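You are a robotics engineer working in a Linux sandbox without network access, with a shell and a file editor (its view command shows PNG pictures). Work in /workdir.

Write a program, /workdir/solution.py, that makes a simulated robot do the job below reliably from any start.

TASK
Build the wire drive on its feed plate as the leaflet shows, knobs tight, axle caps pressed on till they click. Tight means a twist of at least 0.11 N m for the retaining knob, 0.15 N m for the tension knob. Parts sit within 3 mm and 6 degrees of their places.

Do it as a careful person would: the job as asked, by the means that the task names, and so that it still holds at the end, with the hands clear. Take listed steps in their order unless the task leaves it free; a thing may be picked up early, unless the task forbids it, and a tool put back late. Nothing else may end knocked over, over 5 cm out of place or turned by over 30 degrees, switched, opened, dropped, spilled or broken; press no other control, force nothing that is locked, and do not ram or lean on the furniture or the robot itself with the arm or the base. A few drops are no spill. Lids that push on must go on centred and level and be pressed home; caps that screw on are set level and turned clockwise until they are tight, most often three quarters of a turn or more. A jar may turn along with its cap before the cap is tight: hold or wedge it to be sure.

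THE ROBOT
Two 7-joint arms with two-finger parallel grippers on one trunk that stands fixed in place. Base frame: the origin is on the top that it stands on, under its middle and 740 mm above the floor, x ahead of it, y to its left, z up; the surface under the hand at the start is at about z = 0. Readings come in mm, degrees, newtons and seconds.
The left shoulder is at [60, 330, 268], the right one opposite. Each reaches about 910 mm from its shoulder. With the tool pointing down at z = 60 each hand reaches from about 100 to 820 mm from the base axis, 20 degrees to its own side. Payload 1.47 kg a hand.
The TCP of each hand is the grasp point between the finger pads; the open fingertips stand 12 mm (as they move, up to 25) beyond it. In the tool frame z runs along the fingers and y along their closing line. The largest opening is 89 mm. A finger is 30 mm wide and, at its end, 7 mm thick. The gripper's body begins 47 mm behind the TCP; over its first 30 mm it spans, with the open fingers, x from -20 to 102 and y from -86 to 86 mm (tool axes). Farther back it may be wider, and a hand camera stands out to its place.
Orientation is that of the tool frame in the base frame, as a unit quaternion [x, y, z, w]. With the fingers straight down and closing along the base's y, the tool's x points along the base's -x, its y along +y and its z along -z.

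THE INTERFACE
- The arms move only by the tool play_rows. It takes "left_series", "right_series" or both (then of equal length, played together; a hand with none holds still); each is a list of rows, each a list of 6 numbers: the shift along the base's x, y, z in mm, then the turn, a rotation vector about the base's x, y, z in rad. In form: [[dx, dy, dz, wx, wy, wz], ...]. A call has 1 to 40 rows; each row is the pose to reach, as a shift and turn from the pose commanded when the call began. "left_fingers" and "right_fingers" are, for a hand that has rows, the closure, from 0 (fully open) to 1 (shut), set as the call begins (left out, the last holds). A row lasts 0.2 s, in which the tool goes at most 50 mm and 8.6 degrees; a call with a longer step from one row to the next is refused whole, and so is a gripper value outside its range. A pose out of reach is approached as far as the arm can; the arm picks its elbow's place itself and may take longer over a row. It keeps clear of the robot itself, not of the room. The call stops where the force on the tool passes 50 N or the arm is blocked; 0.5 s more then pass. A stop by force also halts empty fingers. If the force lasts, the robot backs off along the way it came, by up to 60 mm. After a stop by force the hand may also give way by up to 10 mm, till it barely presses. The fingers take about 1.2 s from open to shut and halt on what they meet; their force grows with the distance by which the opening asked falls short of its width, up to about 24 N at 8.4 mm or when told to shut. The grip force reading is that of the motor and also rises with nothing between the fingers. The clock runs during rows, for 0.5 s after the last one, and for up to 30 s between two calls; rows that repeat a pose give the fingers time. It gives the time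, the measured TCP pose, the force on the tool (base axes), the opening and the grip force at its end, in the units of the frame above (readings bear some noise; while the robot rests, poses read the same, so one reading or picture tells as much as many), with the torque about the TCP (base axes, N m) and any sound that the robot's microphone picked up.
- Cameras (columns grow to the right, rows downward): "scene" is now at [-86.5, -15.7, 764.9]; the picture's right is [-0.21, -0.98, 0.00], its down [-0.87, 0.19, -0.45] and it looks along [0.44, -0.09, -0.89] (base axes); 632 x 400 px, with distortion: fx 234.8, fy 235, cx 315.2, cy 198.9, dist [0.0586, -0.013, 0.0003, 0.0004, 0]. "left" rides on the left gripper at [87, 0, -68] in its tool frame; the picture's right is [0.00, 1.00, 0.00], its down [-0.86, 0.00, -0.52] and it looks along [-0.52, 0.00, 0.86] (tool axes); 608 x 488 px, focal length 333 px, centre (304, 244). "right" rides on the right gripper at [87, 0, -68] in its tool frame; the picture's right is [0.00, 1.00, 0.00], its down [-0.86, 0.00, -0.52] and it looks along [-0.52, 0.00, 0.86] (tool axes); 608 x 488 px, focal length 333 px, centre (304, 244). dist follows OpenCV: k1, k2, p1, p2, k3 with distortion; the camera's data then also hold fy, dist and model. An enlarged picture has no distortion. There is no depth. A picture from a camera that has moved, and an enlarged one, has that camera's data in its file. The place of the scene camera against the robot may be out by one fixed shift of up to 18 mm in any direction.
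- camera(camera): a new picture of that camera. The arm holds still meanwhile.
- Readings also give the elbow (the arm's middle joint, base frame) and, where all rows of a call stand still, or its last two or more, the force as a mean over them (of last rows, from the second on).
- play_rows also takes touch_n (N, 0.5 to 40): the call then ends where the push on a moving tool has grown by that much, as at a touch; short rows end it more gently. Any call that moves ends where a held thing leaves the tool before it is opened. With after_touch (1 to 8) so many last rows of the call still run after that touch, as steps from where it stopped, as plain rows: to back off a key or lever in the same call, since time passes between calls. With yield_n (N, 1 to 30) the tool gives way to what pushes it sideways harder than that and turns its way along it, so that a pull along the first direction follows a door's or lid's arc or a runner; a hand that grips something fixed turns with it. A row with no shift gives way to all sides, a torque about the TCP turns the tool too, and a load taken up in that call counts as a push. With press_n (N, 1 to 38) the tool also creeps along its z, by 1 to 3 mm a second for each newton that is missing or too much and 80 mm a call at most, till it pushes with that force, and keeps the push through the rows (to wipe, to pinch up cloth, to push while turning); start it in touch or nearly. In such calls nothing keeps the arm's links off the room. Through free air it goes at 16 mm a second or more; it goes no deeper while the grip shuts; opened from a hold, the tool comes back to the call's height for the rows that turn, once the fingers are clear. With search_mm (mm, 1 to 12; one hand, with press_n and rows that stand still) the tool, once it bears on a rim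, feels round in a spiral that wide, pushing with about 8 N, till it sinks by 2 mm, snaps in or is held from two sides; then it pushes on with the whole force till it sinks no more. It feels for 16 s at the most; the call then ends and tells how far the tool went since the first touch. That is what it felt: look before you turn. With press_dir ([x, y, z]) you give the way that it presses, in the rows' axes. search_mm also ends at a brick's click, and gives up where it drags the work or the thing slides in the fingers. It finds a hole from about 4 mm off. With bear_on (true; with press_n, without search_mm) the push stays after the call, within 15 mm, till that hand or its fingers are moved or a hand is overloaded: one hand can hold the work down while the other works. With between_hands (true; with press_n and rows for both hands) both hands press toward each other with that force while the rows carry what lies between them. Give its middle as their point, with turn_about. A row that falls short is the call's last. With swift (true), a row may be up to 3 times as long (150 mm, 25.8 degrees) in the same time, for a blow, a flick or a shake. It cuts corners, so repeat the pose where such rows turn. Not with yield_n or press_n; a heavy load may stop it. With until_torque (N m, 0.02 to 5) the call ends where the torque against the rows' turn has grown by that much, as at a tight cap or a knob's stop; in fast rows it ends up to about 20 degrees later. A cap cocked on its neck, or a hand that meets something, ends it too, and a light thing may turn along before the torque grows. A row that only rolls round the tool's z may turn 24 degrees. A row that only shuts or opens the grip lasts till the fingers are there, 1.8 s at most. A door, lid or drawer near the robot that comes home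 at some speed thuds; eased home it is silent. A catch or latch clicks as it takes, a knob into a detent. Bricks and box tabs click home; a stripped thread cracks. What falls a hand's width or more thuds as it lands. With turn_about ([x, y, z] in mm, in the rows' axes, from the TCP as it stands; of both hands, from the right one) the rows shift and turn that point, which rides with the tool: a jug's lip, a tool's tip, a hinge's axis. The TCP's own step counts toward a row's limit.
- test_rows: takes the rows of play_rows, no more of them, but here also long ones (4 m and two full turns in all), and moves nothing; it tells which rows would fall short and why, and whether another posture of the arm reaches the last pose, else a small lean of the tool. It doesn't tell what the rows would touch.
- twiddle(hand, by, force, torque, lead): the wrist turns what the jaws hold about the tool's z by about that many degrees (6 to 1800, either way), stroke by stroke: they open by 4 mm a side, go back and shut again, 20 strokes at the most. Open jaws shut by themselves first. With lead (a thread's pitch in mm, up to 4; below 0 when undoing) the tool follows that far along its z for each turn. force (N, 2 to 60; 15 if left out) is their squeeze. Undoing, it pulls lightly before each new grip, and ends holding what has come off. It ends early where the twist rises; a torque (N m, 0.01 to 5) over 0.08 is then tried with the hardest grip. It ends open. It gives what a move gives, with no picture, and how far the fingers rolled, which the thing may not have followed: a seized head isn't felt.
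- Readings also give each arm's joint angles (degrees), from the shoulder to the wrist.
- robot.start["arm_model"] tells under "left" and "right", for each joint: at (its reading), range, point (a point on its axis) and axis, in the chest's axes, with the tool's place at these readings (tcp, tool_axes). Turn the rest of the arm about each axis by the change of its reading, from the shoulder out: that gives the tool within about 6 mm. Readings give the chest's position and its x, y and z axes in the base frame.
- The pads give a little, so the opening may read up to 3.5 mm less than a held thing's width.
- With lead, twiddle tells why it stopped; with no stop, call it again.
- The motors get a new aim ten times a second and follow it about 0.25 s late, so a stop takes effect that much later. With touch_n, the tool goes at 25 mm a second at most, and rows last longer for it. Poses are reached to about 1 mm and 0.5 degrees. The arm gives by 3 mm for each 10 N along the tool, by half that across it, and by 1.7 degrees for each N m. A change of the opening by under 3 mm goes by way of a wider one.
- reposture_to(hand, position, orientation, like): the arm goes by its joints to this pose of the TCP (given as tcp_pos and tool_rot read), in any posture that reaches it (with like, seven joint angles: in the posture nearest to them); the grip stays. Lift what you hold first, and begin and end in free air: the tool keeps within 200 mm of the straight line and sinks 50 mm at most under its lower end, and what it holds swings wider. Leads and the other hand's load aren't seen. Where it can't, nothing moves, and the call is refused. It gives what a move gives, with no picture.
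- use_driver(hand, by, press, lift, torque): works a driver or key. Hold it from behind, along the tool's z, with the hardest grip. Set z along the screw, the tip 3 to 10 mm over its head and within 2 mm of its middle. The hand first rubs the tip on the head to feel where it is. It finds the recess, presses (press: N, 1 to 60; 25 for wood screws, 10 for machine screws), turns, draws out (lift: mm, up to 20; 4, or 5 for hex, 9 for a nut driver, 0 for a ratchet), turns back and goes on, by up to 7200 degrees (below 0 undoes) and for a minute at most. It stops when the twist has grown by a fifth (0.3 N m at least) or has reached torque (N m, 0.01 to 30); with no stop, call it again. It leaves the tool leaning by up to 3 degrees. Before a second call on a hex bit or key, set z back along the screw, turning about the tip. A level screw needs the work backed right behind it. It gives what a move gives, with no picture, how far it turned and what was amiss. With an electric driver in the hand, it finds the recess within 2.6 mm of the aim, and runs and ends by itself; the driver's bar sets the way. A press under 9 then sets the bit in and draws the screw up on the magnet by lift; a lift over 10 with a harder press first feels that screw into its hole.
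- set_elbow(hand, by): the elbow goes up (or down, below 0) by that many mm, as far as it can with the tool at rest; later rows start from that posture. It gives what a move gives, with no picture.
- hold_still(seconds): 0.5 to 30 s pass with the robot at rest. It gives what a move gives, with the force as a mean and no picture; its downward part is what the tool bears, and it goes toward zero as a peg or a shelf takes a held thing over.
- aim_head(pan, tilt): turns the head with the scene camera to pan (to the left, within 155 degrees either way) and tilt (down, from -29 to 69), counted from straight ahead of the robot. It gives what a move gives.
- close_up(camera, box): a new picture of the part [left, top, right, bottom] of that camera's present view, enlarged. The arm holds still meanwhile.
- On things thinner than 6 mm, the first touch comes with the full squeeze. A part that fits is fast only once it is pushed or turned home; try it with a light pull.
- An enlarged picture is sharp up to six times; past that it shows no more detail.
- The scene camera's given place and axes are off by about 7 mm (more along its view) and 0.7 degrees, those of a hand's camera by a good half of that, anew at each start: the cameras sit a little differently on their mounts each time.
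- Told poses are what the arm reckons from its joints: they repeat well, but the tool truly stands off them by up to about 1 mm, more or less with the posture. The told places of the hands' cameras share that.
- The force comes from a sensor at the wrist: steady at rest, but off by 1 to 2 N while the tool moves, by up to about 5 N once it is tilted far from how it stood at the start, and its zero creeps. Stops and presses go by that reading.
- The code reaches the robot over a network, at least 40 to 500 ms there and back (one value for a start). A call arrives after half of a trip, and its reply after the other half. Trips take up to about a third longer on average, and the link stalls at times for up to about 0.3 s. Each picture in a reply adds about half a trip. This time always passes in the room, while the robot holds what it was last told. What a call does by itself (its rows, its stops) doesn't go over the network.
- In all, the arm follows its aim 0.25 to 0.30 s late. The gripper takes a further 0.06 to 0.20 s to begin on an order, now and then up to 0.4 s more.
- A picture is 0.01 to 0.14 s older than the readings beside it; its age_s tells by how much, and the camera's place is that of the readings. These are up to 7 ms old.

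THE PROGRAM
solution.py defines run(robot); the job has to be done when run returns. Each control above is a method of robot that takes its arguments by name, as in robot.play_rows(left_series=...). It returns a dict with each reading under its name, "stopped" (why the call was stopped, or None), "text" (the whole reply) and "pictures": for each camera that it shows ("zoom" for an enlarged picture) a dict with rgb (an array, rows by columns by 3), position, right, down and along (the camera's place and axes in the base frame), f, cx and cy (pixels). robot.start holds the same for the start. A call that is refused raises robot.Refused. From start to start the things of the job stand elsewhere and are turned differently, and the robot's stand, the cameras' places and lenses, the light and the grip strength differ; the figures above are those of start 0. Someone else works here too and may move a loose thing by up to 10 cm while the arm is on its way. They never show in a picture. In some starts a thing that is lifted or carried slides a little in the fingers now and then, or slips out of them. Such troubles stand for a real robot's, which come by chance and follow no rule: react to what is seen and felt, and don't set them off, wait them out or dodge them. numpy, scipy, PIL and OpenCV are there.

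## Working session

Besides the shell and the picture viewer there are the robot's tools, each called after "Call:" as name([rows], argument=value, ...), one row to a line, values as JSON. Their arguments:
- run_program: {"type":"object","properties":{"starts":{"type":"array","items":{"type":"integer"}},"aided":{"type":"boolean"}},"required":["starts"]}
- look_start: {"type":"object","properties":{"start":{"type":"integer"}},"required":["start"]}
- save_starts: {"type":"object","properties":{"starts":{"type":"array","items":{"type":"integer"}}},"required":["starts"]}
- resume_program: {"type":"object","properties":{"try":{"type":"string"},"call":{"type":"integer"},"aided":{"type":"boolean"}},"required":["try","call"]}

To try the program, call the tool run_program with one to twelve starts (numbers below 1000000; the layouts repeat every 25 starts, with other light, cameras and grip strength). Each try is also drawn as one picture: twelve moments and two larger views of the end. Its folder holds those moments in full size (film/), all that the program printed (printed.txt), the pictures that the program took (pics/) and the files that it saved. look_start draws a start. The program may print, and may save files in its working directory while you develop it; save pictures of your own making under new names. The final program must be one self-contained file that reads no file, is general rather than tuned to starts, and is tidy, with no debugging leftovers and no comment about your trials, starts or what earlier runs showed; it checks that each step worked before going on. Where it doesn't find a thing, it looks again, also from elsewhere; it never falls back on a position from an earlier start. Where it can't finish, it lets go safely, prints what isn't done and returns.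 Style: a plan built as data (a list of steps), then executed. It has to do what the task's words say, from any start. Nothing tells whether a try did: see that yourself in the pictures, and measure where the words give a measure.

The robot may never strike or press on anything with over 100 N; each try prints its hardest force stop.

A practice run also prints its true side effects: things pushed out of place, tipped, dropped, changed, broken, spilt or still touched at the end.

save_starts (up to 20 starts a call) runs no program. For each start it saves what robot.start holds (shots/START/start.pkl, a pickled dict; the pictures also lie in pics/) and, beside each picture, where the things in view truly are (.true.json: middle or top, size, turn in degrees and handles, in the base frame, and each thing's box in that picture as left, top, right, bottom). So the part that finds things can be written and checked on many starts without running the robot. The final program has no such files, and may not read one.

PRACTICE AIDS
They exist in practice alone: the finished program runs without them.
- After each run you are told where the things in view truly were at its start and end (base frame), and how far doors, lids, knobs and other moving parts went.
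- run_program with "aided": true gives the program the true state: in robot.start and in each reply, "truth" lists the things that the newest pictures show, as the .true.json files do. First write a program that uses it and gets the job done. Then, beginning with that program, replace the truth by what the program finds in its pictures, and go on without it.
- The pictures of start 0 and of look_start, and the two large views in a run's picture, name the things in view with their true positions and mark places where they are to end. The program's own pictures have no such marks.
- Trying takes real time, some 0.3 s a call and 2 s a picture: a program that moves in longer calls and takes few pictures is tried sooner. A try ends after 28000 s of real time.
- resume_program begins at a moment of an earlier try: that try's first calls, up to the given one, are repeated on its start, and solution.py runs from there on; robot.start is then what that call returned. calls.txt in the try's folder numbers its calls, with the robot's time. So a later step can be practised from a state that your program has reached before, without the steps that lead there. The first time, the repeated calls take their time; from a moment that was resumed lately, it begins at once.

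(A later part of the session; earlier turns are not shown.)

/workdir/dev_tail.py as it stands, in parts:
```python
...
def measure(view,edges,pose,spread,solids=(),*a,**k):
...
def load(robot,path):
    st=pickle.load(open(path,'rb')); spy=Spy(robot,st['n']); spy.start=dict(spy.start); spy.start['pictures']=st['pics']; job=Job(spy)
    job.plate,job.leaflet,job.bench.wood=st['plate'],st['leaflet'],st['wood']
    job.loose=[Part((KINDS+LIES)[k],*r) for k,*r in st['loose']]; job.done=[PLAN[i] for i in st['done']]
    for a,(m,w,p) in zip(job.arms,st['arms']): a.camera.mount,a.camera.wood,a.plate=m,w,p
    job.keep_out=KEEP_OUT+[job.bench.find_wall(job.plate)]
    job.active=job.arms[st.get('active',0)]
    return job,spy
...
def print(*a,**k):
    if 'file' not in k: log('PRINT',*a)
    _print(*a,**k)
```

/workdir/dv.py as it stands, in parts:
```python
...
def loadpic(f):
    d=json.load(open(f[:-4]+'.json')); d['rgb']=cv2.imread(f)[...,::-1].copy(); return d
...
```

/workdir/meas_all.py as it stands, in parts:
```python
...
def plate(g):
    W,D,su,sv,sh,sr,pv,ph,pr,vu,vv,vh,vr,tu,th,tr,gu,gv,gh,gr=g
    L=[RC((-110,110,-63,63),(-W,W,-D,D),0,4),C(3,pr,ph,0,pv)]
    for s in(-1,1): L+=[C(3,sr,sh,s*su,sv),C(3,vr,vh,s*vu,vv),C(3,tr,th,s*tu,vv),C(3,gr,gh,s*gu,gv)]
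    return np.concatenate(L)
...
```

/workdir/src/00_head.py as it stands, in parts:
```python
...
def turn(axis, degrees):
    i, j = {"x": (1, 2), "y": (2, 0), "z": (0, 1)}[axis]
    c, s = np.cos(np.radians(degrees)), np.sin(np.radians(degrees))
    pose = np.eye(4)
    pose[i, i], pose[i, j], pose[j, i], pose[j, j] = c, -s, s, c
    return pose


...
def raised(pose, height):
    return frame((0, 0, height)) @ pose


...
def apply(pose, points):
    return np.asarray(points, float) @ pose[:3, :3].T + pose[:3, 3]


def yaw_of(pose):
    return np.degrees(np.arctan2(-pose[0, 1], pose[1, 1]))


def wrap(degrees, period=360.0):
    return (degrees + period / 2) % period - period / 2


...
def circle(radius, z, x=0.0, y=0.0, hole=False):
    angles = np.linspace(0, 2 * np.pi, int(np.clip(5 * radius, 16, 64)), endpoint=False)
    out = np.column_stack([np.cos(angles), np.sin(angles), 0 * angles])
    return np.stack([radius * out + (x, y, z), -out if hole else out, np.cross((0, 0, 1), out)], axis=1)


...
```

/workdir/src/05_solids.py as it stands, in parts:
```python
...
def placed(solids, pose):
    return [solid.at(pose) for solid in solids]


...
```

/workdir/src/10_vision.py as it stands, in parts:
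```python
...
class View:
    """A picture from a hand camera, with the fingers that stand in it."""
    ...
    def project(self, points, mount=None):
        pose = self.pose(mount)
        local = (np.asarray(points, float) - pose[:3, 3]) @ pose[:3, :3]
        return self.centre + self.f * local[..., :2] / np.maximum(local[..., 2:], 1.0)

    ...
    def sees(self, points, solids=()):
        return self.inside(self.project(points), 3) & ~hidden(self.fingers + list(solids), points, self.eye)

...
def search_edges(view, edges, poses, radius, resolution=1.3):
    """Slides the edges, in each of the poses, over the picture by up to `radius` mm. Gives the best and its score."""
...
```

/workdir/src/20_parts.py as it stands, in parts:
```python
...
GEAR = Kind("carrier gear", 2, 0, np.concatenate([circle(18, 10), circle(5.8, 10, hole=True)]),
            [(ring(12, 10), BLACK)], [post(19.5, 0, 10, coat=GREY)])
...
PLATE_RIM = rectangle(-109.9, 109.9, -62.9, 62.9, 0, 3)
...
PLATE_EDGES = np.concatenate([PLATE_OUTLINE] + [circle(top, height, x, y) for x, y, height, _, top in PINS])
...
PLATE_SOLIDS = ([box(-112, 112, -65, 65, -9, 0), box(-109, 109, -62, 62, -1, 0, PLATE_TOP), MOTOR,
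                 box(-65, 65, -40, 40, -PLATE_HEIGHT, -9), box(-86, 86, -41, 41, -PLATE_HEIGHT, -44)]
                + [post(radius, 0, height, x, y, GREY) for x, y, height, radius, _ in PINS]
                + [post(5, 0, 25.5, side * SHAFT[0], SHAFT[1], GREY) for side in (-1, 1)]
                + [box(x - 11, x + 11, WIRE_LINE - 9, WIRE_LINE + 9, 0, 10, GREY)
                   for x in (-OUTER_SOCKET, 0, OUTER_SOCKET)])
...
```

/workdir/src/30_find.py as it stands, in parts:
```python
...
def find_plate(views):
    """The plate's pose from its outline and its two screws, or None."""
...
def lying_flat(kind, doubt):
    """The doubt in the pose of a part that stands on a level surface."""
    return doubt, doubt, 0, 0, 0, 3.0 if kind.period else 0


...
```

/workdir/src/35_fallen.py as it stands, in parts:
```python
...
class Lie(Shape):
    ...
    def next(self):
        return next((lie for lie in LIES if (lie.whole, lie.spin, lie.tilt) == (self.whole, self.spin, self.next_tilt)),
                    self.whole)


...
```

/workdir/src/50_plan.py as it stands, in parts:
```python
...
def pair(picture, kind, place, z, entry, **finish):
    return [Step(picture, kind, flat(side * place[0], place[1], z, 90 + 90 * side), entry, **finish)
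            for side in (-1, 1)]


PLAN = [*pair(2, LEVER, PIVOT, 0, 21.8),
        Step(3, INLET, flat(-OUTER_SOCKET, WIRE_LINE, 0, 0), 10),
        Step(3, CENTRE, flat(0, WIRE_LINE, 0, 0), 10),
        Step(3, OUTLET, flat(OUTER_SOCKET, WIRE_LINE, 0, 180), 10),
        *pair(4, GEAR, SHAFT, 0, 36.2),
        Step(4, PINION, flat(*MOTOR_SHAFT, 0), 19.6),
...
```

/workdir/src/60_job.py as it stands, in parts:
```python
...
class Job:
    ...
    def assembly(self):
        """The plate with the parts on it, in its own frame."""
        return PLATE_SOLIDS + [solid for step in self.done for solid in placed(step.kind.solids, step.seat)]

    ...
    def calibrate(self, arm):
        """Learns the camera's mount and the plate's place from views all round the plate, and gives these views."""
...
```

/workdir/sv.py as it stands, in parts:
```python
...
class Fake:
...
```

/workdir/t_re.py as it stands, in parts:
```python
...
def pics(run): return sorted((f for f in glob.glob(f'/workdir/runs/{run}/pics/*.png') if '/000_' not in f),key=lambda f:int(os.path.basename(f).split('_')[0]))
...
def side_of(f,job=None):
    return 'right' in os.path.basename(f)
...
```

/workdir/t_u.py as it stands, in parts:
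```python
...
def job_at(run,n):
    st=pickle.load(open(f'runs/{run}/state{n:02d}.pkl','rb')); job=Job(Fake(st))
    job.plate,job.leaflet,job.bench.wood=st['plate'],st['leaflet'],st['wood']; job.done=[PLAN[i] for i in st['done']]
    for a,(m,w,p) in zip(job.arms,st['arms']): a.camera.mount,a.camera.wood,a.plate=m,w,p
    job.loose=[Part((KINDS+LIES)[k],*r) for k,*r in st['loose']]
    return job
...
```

View /workdir/v/m.png

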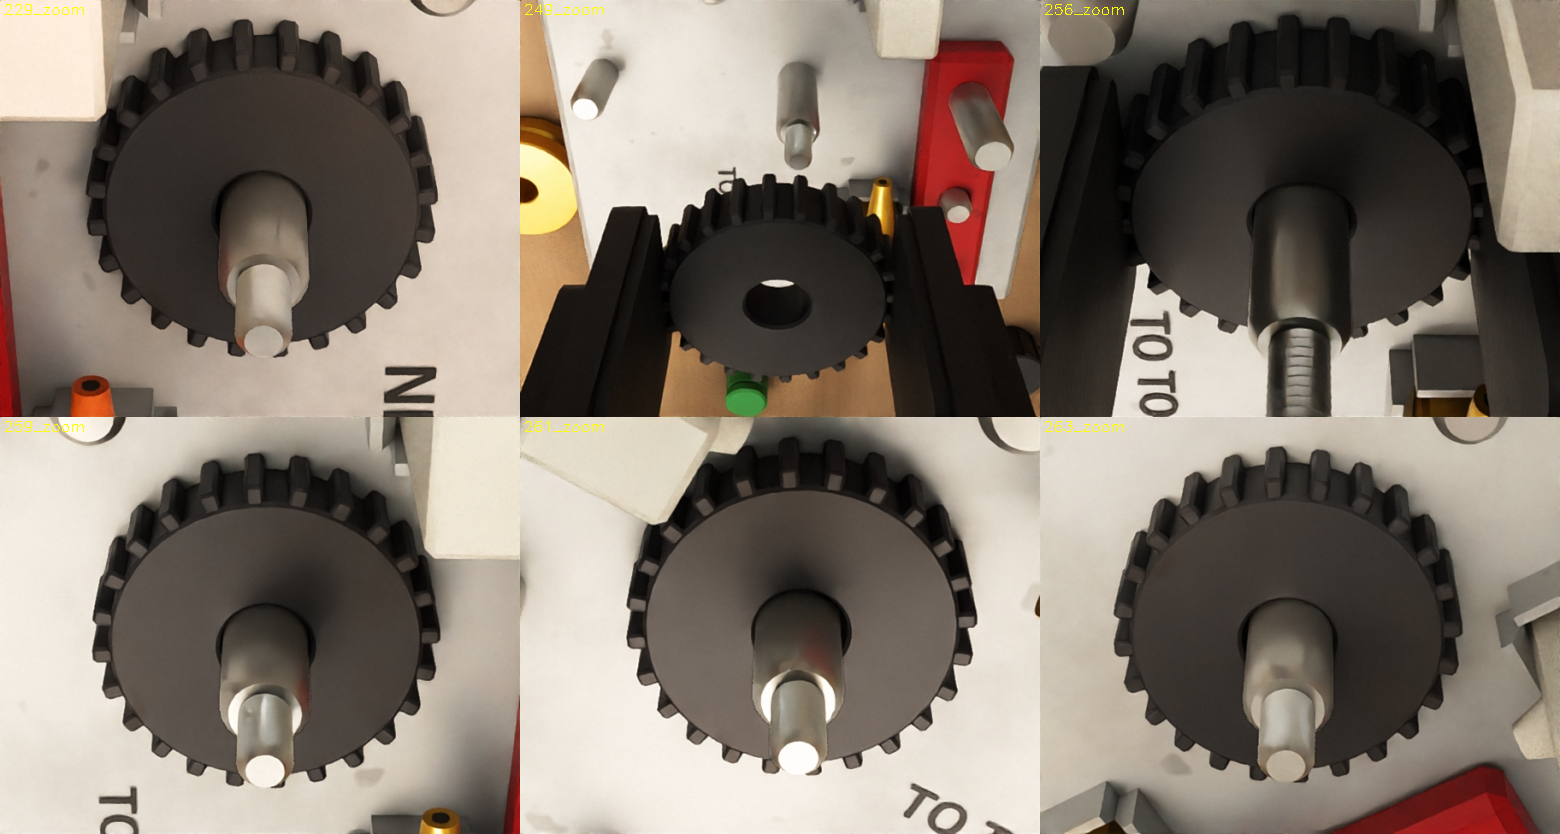

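```bash
cd /workdir && cat > t_s72.py <<'EOF'
from t_u import *
run='052_start72'; job=job_at(run,0)
np.set_printoptions(precision=2,suppress=True)
print('plate',job.plate[:3,3],yaw_of(job.plate))
for a in job.arms: print(a.camera.mount,a.plate[:3,3],yaw_of(a.plate))
for i,s in enumerate(PLAN): print(i,s.name,s.kind.name,s.seat[:3,3])
for n,side,si in((229,0,None),(259,1,None),(261,1,None),(263,1,None)):
    arm=job.arms[side]; v=View(loadpic(f'runs/{run}/pics/{n}_zoom.png'),arm.camera)
    for step in PLAN:
        if step.kind is GEAR:
            seat=arm.plate@step.seat; kind=GEAR
            pose,share=measure(v,kind.edges,seat,lying_flat(kind,1),placed(job.assembly(),arm.plate)+placed(kind.solids,seat),3,(0,))
            print(n,step.name,seat[:3,3],(pose-seat)[:3,3],wrap(yaw_of(pose)-yaw_of(seat)),share)
EOF
python3 t_s72.py; sed -n '470,607p' src/60_job.py; grep -n "def lying_flat" -A6 src/*.py
```

```text
plate [197.37  -9.2   50.  ] -89.34268646318785
[ -1.2   -2.21 -11.95   0.03   0.09   0.42] [201.19 -10.56  50.  ] -89.99037451269581
[ 2.61 -2.36  0.79  0.26 -0.37 -0.01] [197.37  -9.2   50.  ] -89.34268646318785
0 step 2: pressure lever on the wire-in side pressure lever [-63.1  39.8   0. ]
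1 step 2: pressure lever on the torch side pressure lever [63.1 39.8  0. ]
2 step 3: inlet guide on the wire-in side inlet guide [-75.   19.3   0. ]
3 step 3: centre guide centre guide [ 0.  19.3  0. ]
4 step 3: outlet guide on the torch side outlet guide [75.  19.3  0. ]
5 step 4: carrier gear on the wire-in side carrier gear [-32.   -1.6   0. ]
6 step 4: carrier gear on the torch side carrier gear [32.  -1.6  0. ]
7 step 4: motor pinion motor pinion [  0. -20.   0.]
8 step 5: drive roller on the wire-in side drive roller [-32.   -1.6  10. ]
9 step 5: drive roller on the torch side drive roller [32.  -1.6 10. ]
10 step 6: pressure roller on the wire-in side pressure roller [-32.   39.8  10. ]
11 step 6: pressure roller on the torch side pressure roller [32.  39.8 10. ]
12 step 7: axle cap on the wire-in side axle cap [-32.   39.8  27. ]
13 step 7: axle cap on the torch side axle cap [32.  39.8 27. ]
14 step 8: retaining knob on the wire-in side retaining knob [-32.   -1.6  26. ]
15 step 8: retaining knob on the torch side retaining knob [32.  -1.6 26. ]
16 step 9: tension knob on the wire-in side tension knob [-89.1  39.8  10. ]
17 step 9: tension knob on the torch side tension knob [89.1 39.8 10. ]
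18 step 10: gear guard gear guard [  0. -51.   0.]
229 step 4: carrier gear on the wire-in side [199.59  21.44  50.  ] [-0.07 -0.34 -0.  ] 1.8366961285209982e-09 0.9746835443037974
229 step 4: carrier gear on the torch side [199.6  -42.56  50.  ] [0. 0. 0.] 0.0 0.0
259 step 4: carrier gear on the wire-in side [195.4   22.78  50.  ] [0. 0. 0.] 0.0 0.0
259 step 4: carrier gear on the torch side [196.14 -41.22  50.  ] [ 3.91 -0.32 -0.  ] 1.8901374687629868e-08 1.0
261 step 4: carrier gear on the wire-in side [195.4   22.78  50.  ] [0. 0. 0.] 0.0 0.0
261 step 4: carrier gear on the torch side [196.14 -41.22  50.  ] [ 3.94 -0.43 -0.  ] -6.295977073023096e-10 1.0
263 step 4: carrier gear on the wire-in side [195.4   22.78  50.  ] [0. 0. 0.] 0.0 0.0
263 step 4: carrier gear on the torch side [196.14 -41.22  50.  ] [ 3.39 -0.36 -0.  ] 5.4437521157524316e-09 0.987012987012987
    def withdraw(arm):
        arm.rise(hovering(arm.pose, TRAVEL_HEIGHT + 10))

    def make_room(self, parts):
        """Shifts one of these parts to a free place, or else a neighbour that is in the fingers' way."""
        def apart(other):
            return distance([solid for part in parts for solid in part.solids], other.place[None], 100.0)[0]

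        neighbours = sorted((other for other in self.loose if other not in parts and apart(other) < 70), key=apart)
        for group in [parts] + [[other] for other in neighbours]:
            if choice := self.choose(group, shifting_grips(group[0].kind)):
                self.pick(*choice)
                return self.put_down()
        for arm in self.arms:
            arm.refused.clear()
        raise Setback(f"there is no way to hold the {parts[0].kind.name}")

    def stand_up(self, part):
        """Turns a fallen part into its next lie, or first shifts it to where that can be done."""
        self.upset.add(part.kind.whole)
        if not (choice := self.choose([part], turning_grips(part.kind))):
            return self.make_room([part])
        self.pick(*choice)
        part.kind, part.score = part.kind.next, 0.0
        self.load.held = np.linalg.inv(self.load.grip.turned)
        self.put_down()

    def fetch(self, step):
        """Picks up a part in a hold that suits its seat, first righting or shifting it if need be. Gives that seat."""
        kind, solids = step.kind, self.fixed_solids()

        def seat_options(grip):
            return holds(kind, self.plate @ step.seat, grip, grip.width + 2 * RELEASE_GAP, solids, 0.6)

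        firm = [grip for grip in GRIPS[kind] if grip.firm]
        for _ in range(8):
            parts = self.stock(kind)
            standing, perched = [part for part in parts if part.upright], [part for part in parts if part.kind.perched]
            if perched or not standing:
                self.stand_up((perched or parts)[0])
            elif choice := self.choose([part for part in standing if part.oriented], firm, seat_options):
                arm, part, grip, at_bench, at_seat = choice
                self.pick(arm, part, grip, at_bench)
                return np.linalg.inv(self.plate) @ at_seat @ np.linalg.inv(grip.tool)
            else:
                self.make_room(standing)
        raise Setback(f"there is no good hold on the {kind.name}")

    # -------- fitting

    def sight(self, step, seat):
        """From one picture above the seat: where the seat is, and how the part lies in the hand."""
        load, arm, kind = self.load, self.load.arm, step.kind
        plate, part = arm.plate, load.pose
        mouth = apply(plate @ step.seat, circle(30, step.entry - step.seat[2, 3])[:, 0])
        view = arm.look_at(np.vstack([apply(part, kind.edges[:, 0]), mouth]), 5)
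        solids = placed(self.assembly(), plate) + placed(kind.solids, part)
        plate, _ = measure(view, PLATE_EDGES, plate, (0.8, 0.8, 0.3, 0, 0, 0.1), solids, 2)
        nominal = seen = plate @ seat
        if step.on_axle:
            axle = at_height(seen, plate[2, 3] + step.entry)
            axle, share = measure(view, circle(3.7, 0), axle, (1, 1, 0, 0, 0, 0), solids, 3)
            seen = at_height(axle, seen[2, 3]) if share > 0.5 else seen
        load.track(view, CARRIED_SLIDES)
        return nominal, seen

    def push(self, step, rest):
        """Pushes the held part down lightly, and tells whether it has come to rest at this height."""
        load, arm = self.load, self.load.arm
        arm.feel(raised(arm.pose, rest - load.pose[2, 3] - 2), 8, step=3)
        load.track(arm.look_at(apply(load.pose, step.kind.edges[:, 0]), 8), PUSHED_SLIDES)
        short = load.pose[2, 3] - rest
        log('   SHORT', step.name, round(short, 1), arm.sounds)
        return (arm.clicked or short < CAP_ENGAGED) if step.click else short < SEATING_TOLERANCE

    def lower(self, step, seen, search):
        """Brings the held part down on its pin or into its socket, and tells whether it went there."""
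        arm, lead = self.load.arm, step.entry - step.seat[2, 3] - step.thread
        goal = raised(self.load.tool_for(seen), step.thread)
        arm.move(raised(goal, lead + 12), step=12)
        for height in (4.5, 3.5, 2.5):
            arm.move(raised(goal, lead + height), step=3)
            if np.linalg.norm((arm.pose - goal)[:2, 3]) < 0.5:
                break
        arm.sounds = []
        if self.push(step, seen[2, 3] + step.thread):
            return True
        if search:
            arm.search()
        return search and self.push(step, seen[2, 3] + step.thread)

    def insert(self, step, seat):
        """Seats the held part, and gives the seat as it was seen. A cap may still want a press."""
        load, arm = self.load, self.load.arm
        for attempt in range(3):
            self.travel(arm, load.tool_for(at_height(arm.plate @ seat, CARRY_HEIGHT)))
            nominal, seen = self.sight(step, seat)
            if self.lower(step, seen, search=attempt > 0):
                if step.on_axle:
                    arm.settle(frame((nominal - seen)[:3, 3] * (1, 1, 0)) @ arm.pose)
                return nominal
            arm.move(raised(arm.pose, CARRY_HEIGHT - load.pose[2, 3]), step=12)
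        arm.misses += 1
        raise Setback(f"the {step.kind.name} does not go home")

    @staticmethod
    def press_home(step, seat, arm):
        """Presses on a cap with the shut fingers, harder each time, until it clicks or proves to be down."""
        top = flat(*seat[:2, 3], seat[2, 3] + step.kind.height + fingertip(0), yaw_of(arm.pose)) @ DOWN
        arm.move(at_height(arm.pose, top[2, 3] + 12), step=20)
        arm.move(raised(top, 12), 0)
        arm.set_fingers(0)
        for force in (12, 24):
            arm.feel(raised(arm.pose, -24), force, step=2)
            height = arm.pose[2, 3] - top[2, 3]
            log('   PRESSED', round(height, 1), arm.sounds)
            arm.move(at_height(arm.pose, top[2, 3] + 12))
            if arm.clicked:
                return
        if height > 1:
            raise Impasse(f"the {step.kind.name} does not click")

    def tighten(self, step, seat, arm, width, turns):
        """Runs the knob down by so many turns in a light grip, then twists it until it is tight."""
        place = (*seat[:2, 3], PLATE_HEIGHT + TWISTING_HEIGHT + fingertip(width))
        arm.move(flat(*place, yaw_of(arm.pose)) @ DOWN)
        left = 360.0 * turns
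        for _ in range(12):
            if left > 20:
                arm.stroke(place, -1, width + 6)
                left -= arm.stroke(place, 1, width - 3, left)
        for _ in range(5):
            arm.move(flat(*place, yaw_of(arm.pose)) @ DOWN, width + 6)
            reply = arm.call("twiddle", hand=arm.side, by=720, torque=TORQUE_MARGIN * step.torque, lead=THREAD_PITCH)
            if "rose to the torque" in (reply["stopped"] or "") and self.is_seated(step, seat, arm):
                return
        raise Setback(f"the {step.kind.name} does not get tight")

src/30_find.py:222:def lying_flat(kind, doubt):
src/30_find.py-223-    """The doubt in the pose of a part that stands on a level surface."""
src/30_find.py-224-    return doubt, doubt, 0, 0, 0, 3.0 if kind.period else 0
src/30_find.py-225-
src/30_find.py-226-
src/30_find.py-227-def measure(view, edges, pose, spread, solids=(), radius=0.0, turns=(0,), reaches=(1.8, 1.2, 0.8, 0.6)):
src/30_find.py-228-    """Fits the pose of a thing that is roughly known. Gives it with the share of its visible edges that agree.
```

```bash
cd /workdir && cat runs/052_start72/printed.txt; ls runs/052_start72; sed -n '225,268p' runs/052_start72/calls.txt | cut -c1-200
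```

```text
step 4: carrier gear on the torch side: the carrier gear is not seen on its seat
Stopping: no carrier gear was found
Not done: step 4: carrier gear on the torch side; step 4: motor pinion; step 5: drive roller on the wire-in side; step 5: drive roller on the torch side; step 6: pressure roller on the wire-in side; step 6: pressure roller on the torch side; step 7: axle cap on the wire-in side; step 7: axle cap on the torch side; step 8: retaining knob on the wire-in side; step 8: retaining knob on the torch side; step 9: tension knob on the wire-in side; step 9: tension knob on the torch side; step 10: gear guard
calls.txt
film
film.png
pics
printed.txt
solution.py
state00.pkl
225 429.1 s play_rows
226 429.2 s close_up
227 430.7 s play_rows
228 432.0 s play_rows
229 434.5 s play_rows
230 434.7 s camera
231 435.8 s test_rows
232 440.5 s play_rows
233 440.6 s close_up
234 440.9 s test_rows
235 441.1 s test_rows
236 441.3 s test_rows
237 447.4 s play_rows
238 453.7 s play_rows
239 454.0 s test_rows
240 459.9 s play_rows
241 465.8 s play_rows
242 465.9 s close_up
243 466.2 s test_rows
244 472.1 s play_rows
245 478.0 s play_rows
246 479.3 s play_rows
247 479.7 s test_rows
248 486.3 s play_rows
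249 493.0 s play_rows
250 493.1 s close_up
251 494.1 s test_rows
252 496.4 s play_rows
253 496.5 s camera
254 501.6 s play_rows
255 501.8 s camera
256 502.9 s test_rows
257 508.8 s play_rows
258 508.9 s close_up
259 509.2 s test_rows
260 515.6 s play_rows
261 521.9 s play_rows
262 522.4 s test_rows
263 528.6 s play_rows
264 534.7 s play_rows
265 534.9 s close_up
266 535.1 s test_rows
267 542.0 s play_rows
268 548.8 s play_rows
```

```bash
cd /workdir && sed -n '247,290p' src/30_find.py; grep -n "calibrate" -B22 -A14 src/60_job.py | sed -n '1,110p'; ls runs/052_start72/pics | head -50 | grep png | tr '\n' ' '
```

```text
def calibrate(views, plate):
    """The camera's mount and the plate's pose, from views of the bare plate from several sides. Or None."""
    marks, sightings = np.array([(x, y, z) for x in (-100, 100) for y in (-60, 60) for z in (0, 20)]), []
    for view in views:
        solids = placed(PLATE_SOLIDS, plate)
        edges = PLATE_EDGES[view.sees(apply(plate, PLATE_EDGES[:, 0]), solids)]
        pose, _ = max((search_edges(view, edges, [raised(plate, z) @ turn("z", a) for a in np.arange(-2, 2.1)], 20, 1.0)
                       for z in range(-12, 13, 4)), key=lambda pair: pair[1])
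        for model, reaches in ((PLATE_RIM, (7, 6, 5, 4, 3)), (PLATE_EDGES, (2.5, 1.8, 1.2))):
            pose, share = measure(view, model, pose, (4, 4, 4, 0.7, 0.7, 1), placed(PLATE_SOLIDS, pose),
                                  reaches=reaches)
        if share > 0.55:
            edges = PLATE_EDGES[view.sees(apply(pose, PLATE_EDGES[:, 0]), placed(PLATE_SOLIDS, pose))]
            sightings.append((view, edges, view.project(apply(pose, marks))))
    if len(sightings) < 3:
        return None

    def plate_of(x):
        return plate @ flat(x[6], x[7], 0, x[8])

    spread = np.array([5, 5, 7, 0.6, 0.6, 0.6, 10, 10, 2])
    rough = least_squares(lambda x: np.concatenate(
        [(view.project(apply(plate_of(x), marks), x[:6]) - pixels).ravel() for view, _, pixels in sightings]
        + [x / spread]),
        np.zeros(9), loss="soft_l1").x
    x, confirmed = fit_edges([(view, lambda x, edges=edges: (moved(plate_of(x), edges), x[:6]))
                              for view, edges, _ in sightings], rough, spread, (3, 2.5, 1.8, 1.2, 1.0))
    return (x[:6], plate_of(x)) if np.concatenate(confirmed).mean() > 0.55 else None
166-                self.travel(arm, pose, FULL_OPENING)
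167-            except OutOfReach:
168-                continue
169-            yield arm.look() if detail is None else arm.look_at(detail, 0)
170-
171-    def survey(self):
172-        views = []
173-        for arm in self.arms:
174-            self.swing(arm, arm.unpolar(PARK), FULL_OPENING)
175-        for stops in SURVEYS:
176-            for arm in self.arms:
177-                views += self.views_from(arm, [arm.unpolar(stop) for stop in stops])
178-            self.plate = find_plate(views)
179-            if self.plate is not None:
180-                break
181-        else:
182-            raise Impasse("the feed plate was not found")
183-        for view in views:
184-            self.bench.add(view)
185-        self.leaflet = self.bench.find_leaflet(self.plate)
186-        self.keep_out = KEEP_OUT + [self.bench.find_wall(self.plate)]
187-        for arm in sorted(self.arms, key=lambda arm: -np.linalg.norm(arm.shoulder - self.plate[:2, 3])):
188:            views += self.calibrate(arm)
189-        if not self.working_arms():
190-            raise Impasse("no camera could be set on the plate")
191-        self.take_stock([view for view in views if any(view.camera is arm.camera for arm in self.working_arms())])
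192-        for kind in KINDS:
193-            self.search(kind, kind.count, (1,))
194-
195-    def survey_again(self, kind):
196-        """Forgets the loose parts of this kind, and looks over the whole bench."""
197-        self.loose = [part for part in self.loose if part not in self.parts(kind)]
198-        self.take_stock([view for arm in self.working_arms()
199-                         for view in self.views_from(arm, map(arm.unpolar, SURVEYS[0]))])
200-        for part in self.parts(kind):
201-            self.examine(kind, part.middle, part)
202-
203:    def calibrate(self, arm):
204-        """Learns the camera's mount and the plate's place from views all round the plate, and gives these views."""
205-        views = []
206-        for view in self.views_from(arm, [arm.over(self.plate[:3, 3], 115, *stop) for stop in CALIBRATION_STOPS]):
207-            views.append(view)
208:            if len(views) >= 4 and (result := calibrate(views, self.plate)):
209-                arm.camera.mount, arm.plate = result
210-                self.plate = arm.plate
211-                break
212-        return views
213-
214-    def working_arms(self):
215-        return [arm for arm in self.arms if arm.plate is not None]
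216-
217-    def lookouts(self, arm, place):
218-        """Poses from which this arm's camera sees the bench round this place."""
219-        bearing, radius = arm.polar(frame(place) @ DOWN)[:2]
220-        for roll in sorted((60, 180, 300), key=lambda roll: abs(roll - arm.polar(arm.pose)[3])):
221-            pose = arm.within_reach(arm.unpolar((bearing, radius, 230, roll, 0, 15)))
222-            for length in (0, 70, 140):
000_left.png 000_right.png 000_scene.png 011_left.png 013_left.png 016_left.png 018_left.png 026_right.png 028_right.png 031_right.png 033_right.png 044_left.png 047_left.png 050_left.png 052_left.png 061_right.png 064_right.png 067_right.png 069_right.png 077_right.png 080_zoom.png 084_zoom.png 088_zoom.png 092_zoom.png 096_zoom.png 
```

```bash
cd /workdir && grep -n "PLATE_EDGES\b.*=\|PLATE_RIM.*=" -A8 src/20_parts.py | head -50; ls shots | tr '\n' ' '; python3 - <<'EOF'
import json,glob
for s in (22,47,72):
    for f in glob.glob(f'/workdir/shots/{s}/pics/*scene*.true.json')+glob.glob(f'/workdir/shots/{s}/*scene*.true.json'):
        d=json.load(open(f)); print(f); 
        for t in (d if isinstance(d,list) else d.get('things',d)):
            if 'plate' in str(t)[:80]: print(t)
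EOF
```

```text
100:PLATE_RIM = rectangle(-109.9, 109.9, -62.9, 62.9, 0, 3)
101:PLATE_OUTLINE = np.concatenate([PLATE_RIM] + [circle(5, 0.4, x, -53, hole=True) for x in (-100, 100)])
102:PLATE_EDGES = np.concatenate([PLATE_OUTLINE] + [circle(top, height, x, y) for x, y, height, _, top in PINS])
103-UNDER_PLATE = box(-112, 112, -65, 65, -PLATE_HEIGHT, 0)      # its rim overhangs the pedestal
104-PLATE_TOP = {LIGHT: 1}
105-MOTOR = post(20.5, 40, 140).at(frame((0, 0, -29)) @ turn("x", -90))
106-PLATE_SOLIDS = ([box(-112, 112, -65, 65, -9, 0), box(-109, 109, -62, 62, -1, 0, PLATE_TOP), MOTOR,
107-                 box(-65, 65, -40, 40, -PLATE_HEIGHT, -9), box(-86, 86, -41, 41, -PLATE_HEIGHT, -44)]
108-                + [post(radius, 0, height, x, y, GREY) for x, y, height, radius, _ in PINS]
109-                + [post(5, 0, 25.5, side * SHAFT[0], SHAFT[1], GREY) for side in (-1, 1)]
110-                + [box(x - 11, x + 11, WIRE_LINE - 9, WIRE_LINE + 9, 0, 10, GREY)
0 1 10 11 12 13 14 15 16 17 18 19 2 3 4 5 6 7 8 9 
```

```bash
cd /workdir && cat > t_c72.py <<'EOF'
from t_u import *
import sys
np.set_printoptions(precision=2,suppress=True)
run=sys.argv[1]
st={'pics':{s:loadpic(f'/workdir/runs/{run}/pics/000_{s}.png') for s in('left','right')}}
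job=Job(Fake(st)); fs=pics(run)
fs=fs[:next(i for i,f in enumerate(fs) if 'zoom' in f)-1]
vs=[View(loadpic(f),job.arms[side_of(f)].camera) for f in fs]
job.plate=find_plate(vs[:8]); print('found',job.plate[:3,3],yaw_of(job.plate))
plate=job.plate
rows=[]
for arm in job.arms:
    cv=[v for v in vs[8:] if v.camera is arm.camera and abs(v.tool[2,3]-165)<5]
    for view in cv:
        solids = placed(PLATE_SOLIDS, plate)
        edges = PLATE_EDGES[view.sees(apply(plate, PLATE_EDGES[:, 0]), solids)]
        pose, sc = max((search_edges(view, edges, [raised(plate, z) @ turn("z", a) for a in np.arange(-2, 2.1)], 20, 1.0)
                       for z in range(-12, 13, 4)), key=lambda pair: pair[1])
        p0=pose
        for model, reaches in ((PLATE_RIM, (7, 6, 5, 4, 3)), (PLATE_EDGES, (2.5, 1.8, 1.2))):
            pose, share = measure(view, model, pose, (4, 4, 4, 0.7, 0.7, 1), placed(PLATE_SOLIDS, pose),reaches=reaches)
        print(arm.side,len(edges),p0[:3,3],round(sc,2),pose[:3,3],round(yaw_of(pose),2),round(share,2))
    r=calibrate(cv,plate); print(r[0],r[1][:3,3],yaw_of(r[1]))
    arm.camera.mount,arm.plate=r; plate=arm.plate
    for view in cv:
        im=view.rgb.copy(); im=cv2.resize(im,None,fx=1.5,fy=1.5,interpolation=cv2.INTER_CUBIC)
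        e=PLATE_EDGES[view.sees(apply(plate, PLATE_EDGES[:, 0]), placed(PLATE_SOLIDS, plate))]
        for p in view.project(apply(plate,e[:,0])): cv2.circle(im,tuple(np.round((p+.5)*1.5-.5).astype(int).tolist()),1,(0,255,0),-1)
        if arm.side=='right': rows.append(im)
cv2.imwrite('v/m.png',np.vstack([np.hstack(rows[:2]),np.hstack(rows[2:4])])[...,::-1])
EOF
python3 t_c72.py 052_start72
```

```text
found [197.06 -15.07  50.  ] -89.66666666666667
left 363 [210.53 -11.73  38.  ] 0.52 [206.09 -10.69  42.74] -89.7 0.6
left 342 [203.27  -4.8   38.  ] 0.54 [202.9   -2.46  40.69] -89.66 0.82
left 369 [191.57  -7.17  38.  ] 0.65 [193.4   -7.56  40.64] -89.64 0.89
left 358 [196.32 -19.56  38.  ] 0.84 [197.18 -17.61  40.93] -89.68 0.97
[ -1.2   -2.21 -11.95   0.03   0.09   0.42] [201.19 -10.56  50.  ] -89.99037451269581
right 359 [198.49 -10.1   54.  ] 0.61 [199.83 -10.41  52.56] -89.32 0.77
right 342 [195.92 -11.04  54.  ] 0.77 [196.74 -11.82  52.22] -89.16 0.84
right 353 [191.67 -10.44  50.  ] 0.72 [195.75  -9.36  53.56] -89.34 0.95
right 356 [194.79  -3.65  46.  ] 0.69 [197.25  -6.26  52.23] -89.21 0.91
[ 2.61 -2.36  0.79  0.26 -0.37 -0.01] [197.37  -9.2   50.  ] -89.34268646318785
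```

View /workdir/v/m.png

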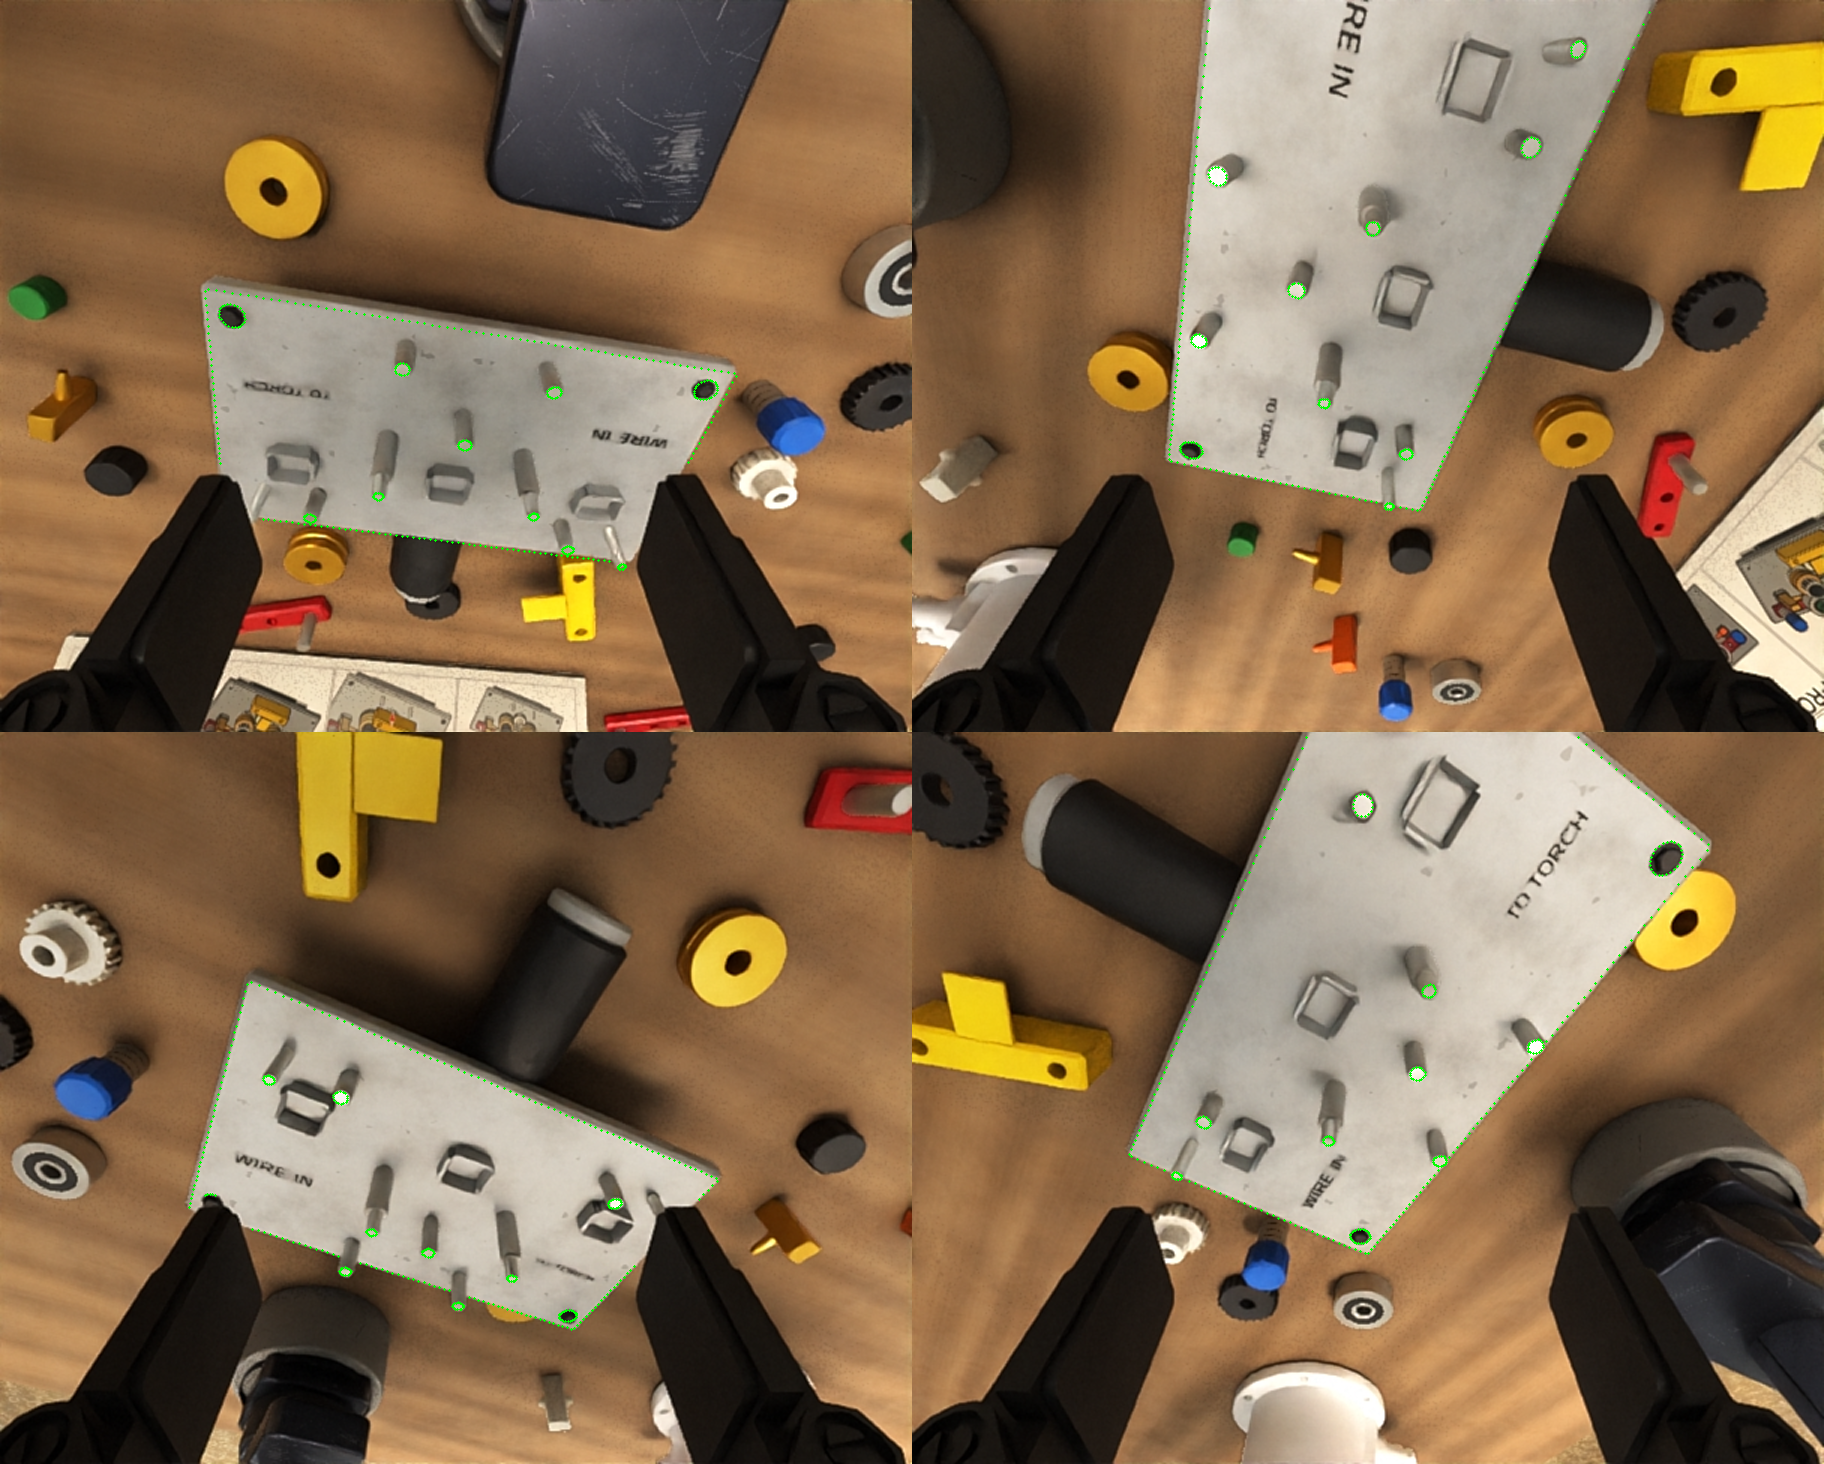

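Call:
save_starts(starts=[72])

```text
shots/72: start.pkl, pics/000_scene.true.json, pics/000_right.true.json, pics/000_left.true.json
```

```bash
cd /workdir && cat > t_d72.py <<'EOF'
from t_u import *
import json
np.set_printoptions(precision=2,suppress=True)
run='052_start72'; job=job_at(run,0)
for f in pics(run):
    n=num(f)
    if n>270 or n<44: continue
    j=json.load(open(f[:-4]+'.json'))
    best=None
    for arm in job.arms:
        if ('left' in f and arm.side=='right') or ('right' in f and arm.side=='left'): continue
        if 'zoom' in f and j.get('camera',j.get('of',arm.side))!=arm.side: continue
        v=View(loadpic(f),arm.camera)
        pose,share=measure(v,PLATE_EDGES,arm.plate,(2,2,0.3,0,0,0.3),placed(PLATE_SOLIDS,arm.plate),6)
        if share>0.5: print(os.path.basename(f),arm.side,v.tool[:3,3],round(yaw_of(v.tool)),(pose-arm.plate)[:3,3],round(yaw_of(pose),2),round(share,2))
print(j)
EOF
python3 t_d72.py
```

```text
044_left.png left [130.36   1.43 165.57] -13 [0.09 0.18 0.31] -89.91 0.65
047_left.png left [201.17   0.42 164.45] 72 [-0.23  0.1  -0.23] -89.95 0.8
050_left.png left [256.62 -49.1  164.85] 151 [-0.05 -0.04 -0.37] -90.05 0.88
052_left.png left [189.84 -28.64 165.54] -123 [-0.06  0.03  0.03] -89.99 0.96
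061_right.png right [132.36 -23.37 164.73] 11 [ 0.29 -0.54 -0.34] -89.21 0.6
064_right.png right [205.67 -24.49 164.81] -74 [-0.01  0.04 -0.  ] -89.3 0.85
067_right.png right [264.75  20.42 164.4 ] -154 [ 0.69 -0.03  0.41] -89.37 0.91
069_right.png right [192.93   2.55 165.04] 121 [-0.03  0.06 -0.08] -89.42 0.88
088_zoom.png right [236.93  30.92 145.26] -89 [ 2.47 -0.9  -0.34] -89.42 0.53
096_zoom.png right [238.63  31.84 155.41] -90 [ 1.97 -0.67 -0.02] -89.47 0.81
119_zoom.png left [240.75 -46.1  144.49] 90 [-0.62 -0.09 -0.33] -89.95 0.5
125_zoom.png left [240.87 -49.28  76.6 ] 90 [-0.61  0.09 -0.22] -90.02 0.66
129_zoom.png left [240.3  -47.96 153.1 ] 90 [-0.42 -0.11 -0.14] -89.99 1.0
129_zoom.png right [240.3  -47.96 153.1 ] 90 [-0.4   0.57 -0.02] -89.74 0.64
146_zoom.png left [220.55  63.47 166.88] 179 [-0.48 -0.65 -0.2 ] -90.05 0.73
162_left.png left [  15.83 -190.24  145.36] -53 [ 0.5  -1.79  0.01] -90.0 0.58
172_zoom.png left [219.96  -8.76 159.51] 90 [-0.46 -0.15 -0.51] -90.0 0.56
196_zoom.png left [221.29 -86.86 168.02] 0 [0.29 0.14 0.03] -90.08 0.94
196_zoom.png right [221.29 -86.86 168.02] 0 [ 0.94  0.64 -0.  ] -89.44 0.69
206_zoom.png left [220.07 -85.48 152.95] 0 [-0.23 -0.09 -0.02] -89.97 1.0
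206_zoom.png right [220.07 -85.48 152.95] 0 [-0.42  0.55 -0.02] -89.33 0.7
211_left.png left [375.45   8.3  144.4 ] 170 [ 1.27 -0.41 -0.04] -90.0 0.59
221_zoom.png left [200.95  22.55 144.22] 90 [-0.34 -0.11 -0.38] -89.98 0.53
225_zoom.png left [199.11  21.37  76.38] 90 [-0.54  0.08  0.  ] -89.99 0.88
225_zoom.png right [199.11  21.37  76.38] 90 [ 2.49 -3.78  0.  ] -89.34 0.88
229_zoom.png left [198.53  21.21 153.14] 90 [-0.3  -0.12 -0.03] -89.97 1.0
229_zoom.png right [198.53  21.21 153.14] 90 [ 1.42 -2.91 -0.01] -89.35 0.67
240_right.png right [156.88 222.88 144.18] 154 [ 6.4  -0.02 -0.01] -89.52 0.93
249_zoom.png right [196.03 -41.51 143.74] -90 [ 4.28 -0.03 -0.27] -89.66 0.51
259_zoom.png right [198.49 -39.73 154.88] -89 [ 3.95  0.01 -0.01] -89.41 1.0
261_zoom.png right [198.71 -39.51 154.74] -149 [ 3.64 -0.11  0.01] -89.34 1.0
263_zoom.png left [198.8  -39.29 154.2 ] -29 [-0.16 -1.58  0.  ] -89.99 0.63
263_zoom.png right [198.8  -39.29 154.2 ] -29 [3.28 0.15 0.  ] -89.34 1.0
268_right.png right [198.86 -39.36 230.49] 4 [ 3.53 -1.57 -0.2 ] -89.62 0.8
{'position': [132.4, -44.0, 317.9], 'right': [-0.0778, 0.9969, -0.0062], 'down': [0.956, 0.0763, 0.2832], 'along': [0.2828, 0.0161, -0.9591], 'f': 332.8, 'cx': 304.0, 'cy': 244.0, 'age_s': 0.097}
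```

```bash
cd /workdir && python3 - <<'EOF'
import json,glob
d=json.load(open('shots/72/pics/000_scene.true.json'))
for t in (d if isinstance(d,list) else d.get('things',d)):
    if 'plate' in str(t)[:120]: print(t)
EOF
grep -n "CALIBRATION_STOPS" -A3 src/*.py | head; sed -n '40,100p' runs/052_start72/calls.txt | tr '\n' ';'; cat runs/052_start72/pics/0{61,64,67,69}_right.json runs/052_start72/pics/{096,259}_zoom.json
```

```text
src/60_job.py:8:CALIBRATION_STOPS = ((55, 70), (140, -15), (220, 70), (305, -15), (260, 40), (180, 10), (100, 40), (70, 0))
src/60_job.py-9-ATTEMPTS, ATTEMPTS_PER_SURVEY = 14, 4
src/60_job.py-10-SLIP_LAG = 200.0           # how far the hand goes on after a part has fallen out of it
src/60_job.py-11-TWISTING_HEIGHT = 38.0     # of the fingertips over the plate, where they sweep clear of the guides
--
src/60_job.py:206:        for view in self.views_from(arm, [arm.over(self.plate[:3, 3], 115, *stop) for stop in CALIBRATION_STOPS]):
src/60_job.py-207-            views.append(view)
src/60_job.py-208-            if len(views) >= 4 and (result := calibrate(views, self.plate)):
src/60_job.py-209-                arm.camera.mount, arm.plate = result
40 114.0 s test_rows;41 120.6 s play_rows;42 127.1 s play_rows;43 127.3 s camera;44 127.5 s test_rows;45 130.8 s play_rows;46 130.9 s camera;47 134.4 s play_rows;48 134.5 s camera;49 138.1 s play_rows;50 138.3 s camera;51 151.4 s play_rows;52 153.3 s reposture_to;53 155.2 s play_rows;54 155.3 s test_rows;55 155.5 s test_rows;56 158.0 s play_rows;57 158.1 s camera;58 160.0 s play_rows;59 160.1 s close_up;60 161.9 s play_rows;61 164.2 s play_rows;62 165.7 s play_rows;63 165.8 s close_up;64 168.2 s play_rows;65 173.6 s play_rows;66 173.7 s close_up;67 175.6 s play_rows;68 177.2 s play_rows;69 180.2 s play_rows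;70 180.4 s close_up;71 182.1 s play_rows;72 184.0 s play_rows;73 184.1 s close_up;74 184.4 s test_rows;75 189.9 s play_rows;76 195.4 s play_rows;77 197.7 s reposture_to;78 199.4 s play_rows;79 199.6 s test_rows;80 199.8 s test_rows;81 200.0 s test_rows;82 208.3 s play_rows;83 208.4 s camera;84 210.2 s play_rows;85 210.4 s close_up;86 212.2 s play_rows;87 214.5 s play_rows;88 215.8 s play_rows;89 216.0 s close_up;90 218.4 s play_rows;91 218.6 s test_rows;92 225.5 s play_rows;93 225.7 s close_up;94 227.5 s play_rows;95 229.2 s play_rows;96 230.5 s play_rows;97 231.8 s play_rows;98 234.2 s play_rows;99 234.4 s close_up;100 236.0 s play_rows;{"position": [47.2, -39.9, 232.2], "right": [-0.1892, 0.9819, 0.0018], "down": [0.8395, 0.1608, 0.519], "along": [0.5094, 0.0997, -0.8548], "f": 332.8, "cx": 304.0, "cy": 244.0, "age_s": 0.099}{"position": [181.6, 58.6, 232.6], "right": [0.9608, 0.2772, 0.0013], "down": [0.2369, -0.8233, 0.5159], "along": [0.1441, -0.4953, -0.8567], "f": 332.8, "cx": 304.0, "cy": 244.0, "age_s": 0.107}{"position": [342.7, 58.6, 231.8], "right": [0.4399, -0.898, -0.0], "down": [-0.7673, -0.3759, 0.5197], "along": [-0.4667, -0.2285, -0.8544], "f": 332.8, "cx": 304.0, "cy": 244.0, "age_s": 0.114}{"position": [237.7, -71.4, 232.9], "right": [-0.8552, -0.5184, -0.0008], "down": [-0.4447, 0.7328, 0.5152], "along": [-0.2665, 0.4409, -0.8571], "f": 332.8, "cx": 304.0, "cy": 244.0, "age_s": 0.091}{"position": [238.5, 119.2, 222.1], "right": [1.0, 0.0002, 0.0016], "down": [-0.0007, -0.8501, 0.5267], "along": [0.0015, -0.5267, -0.8501], "f": 856.2, "cx": 313.6, "cy": 366.3, "age_s": 0.098}{"position": [196.5, 47.5, 221.7], "right": [0.9998, 0.0175, 0.0069], "down": [0.0113, -0.8509, 0.5253], "along": [0.0151, -0.5252, -0.8509], "f": 1837.3, "cx": 316.4, "cy": 330.1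, "age_s": 0.112}
```

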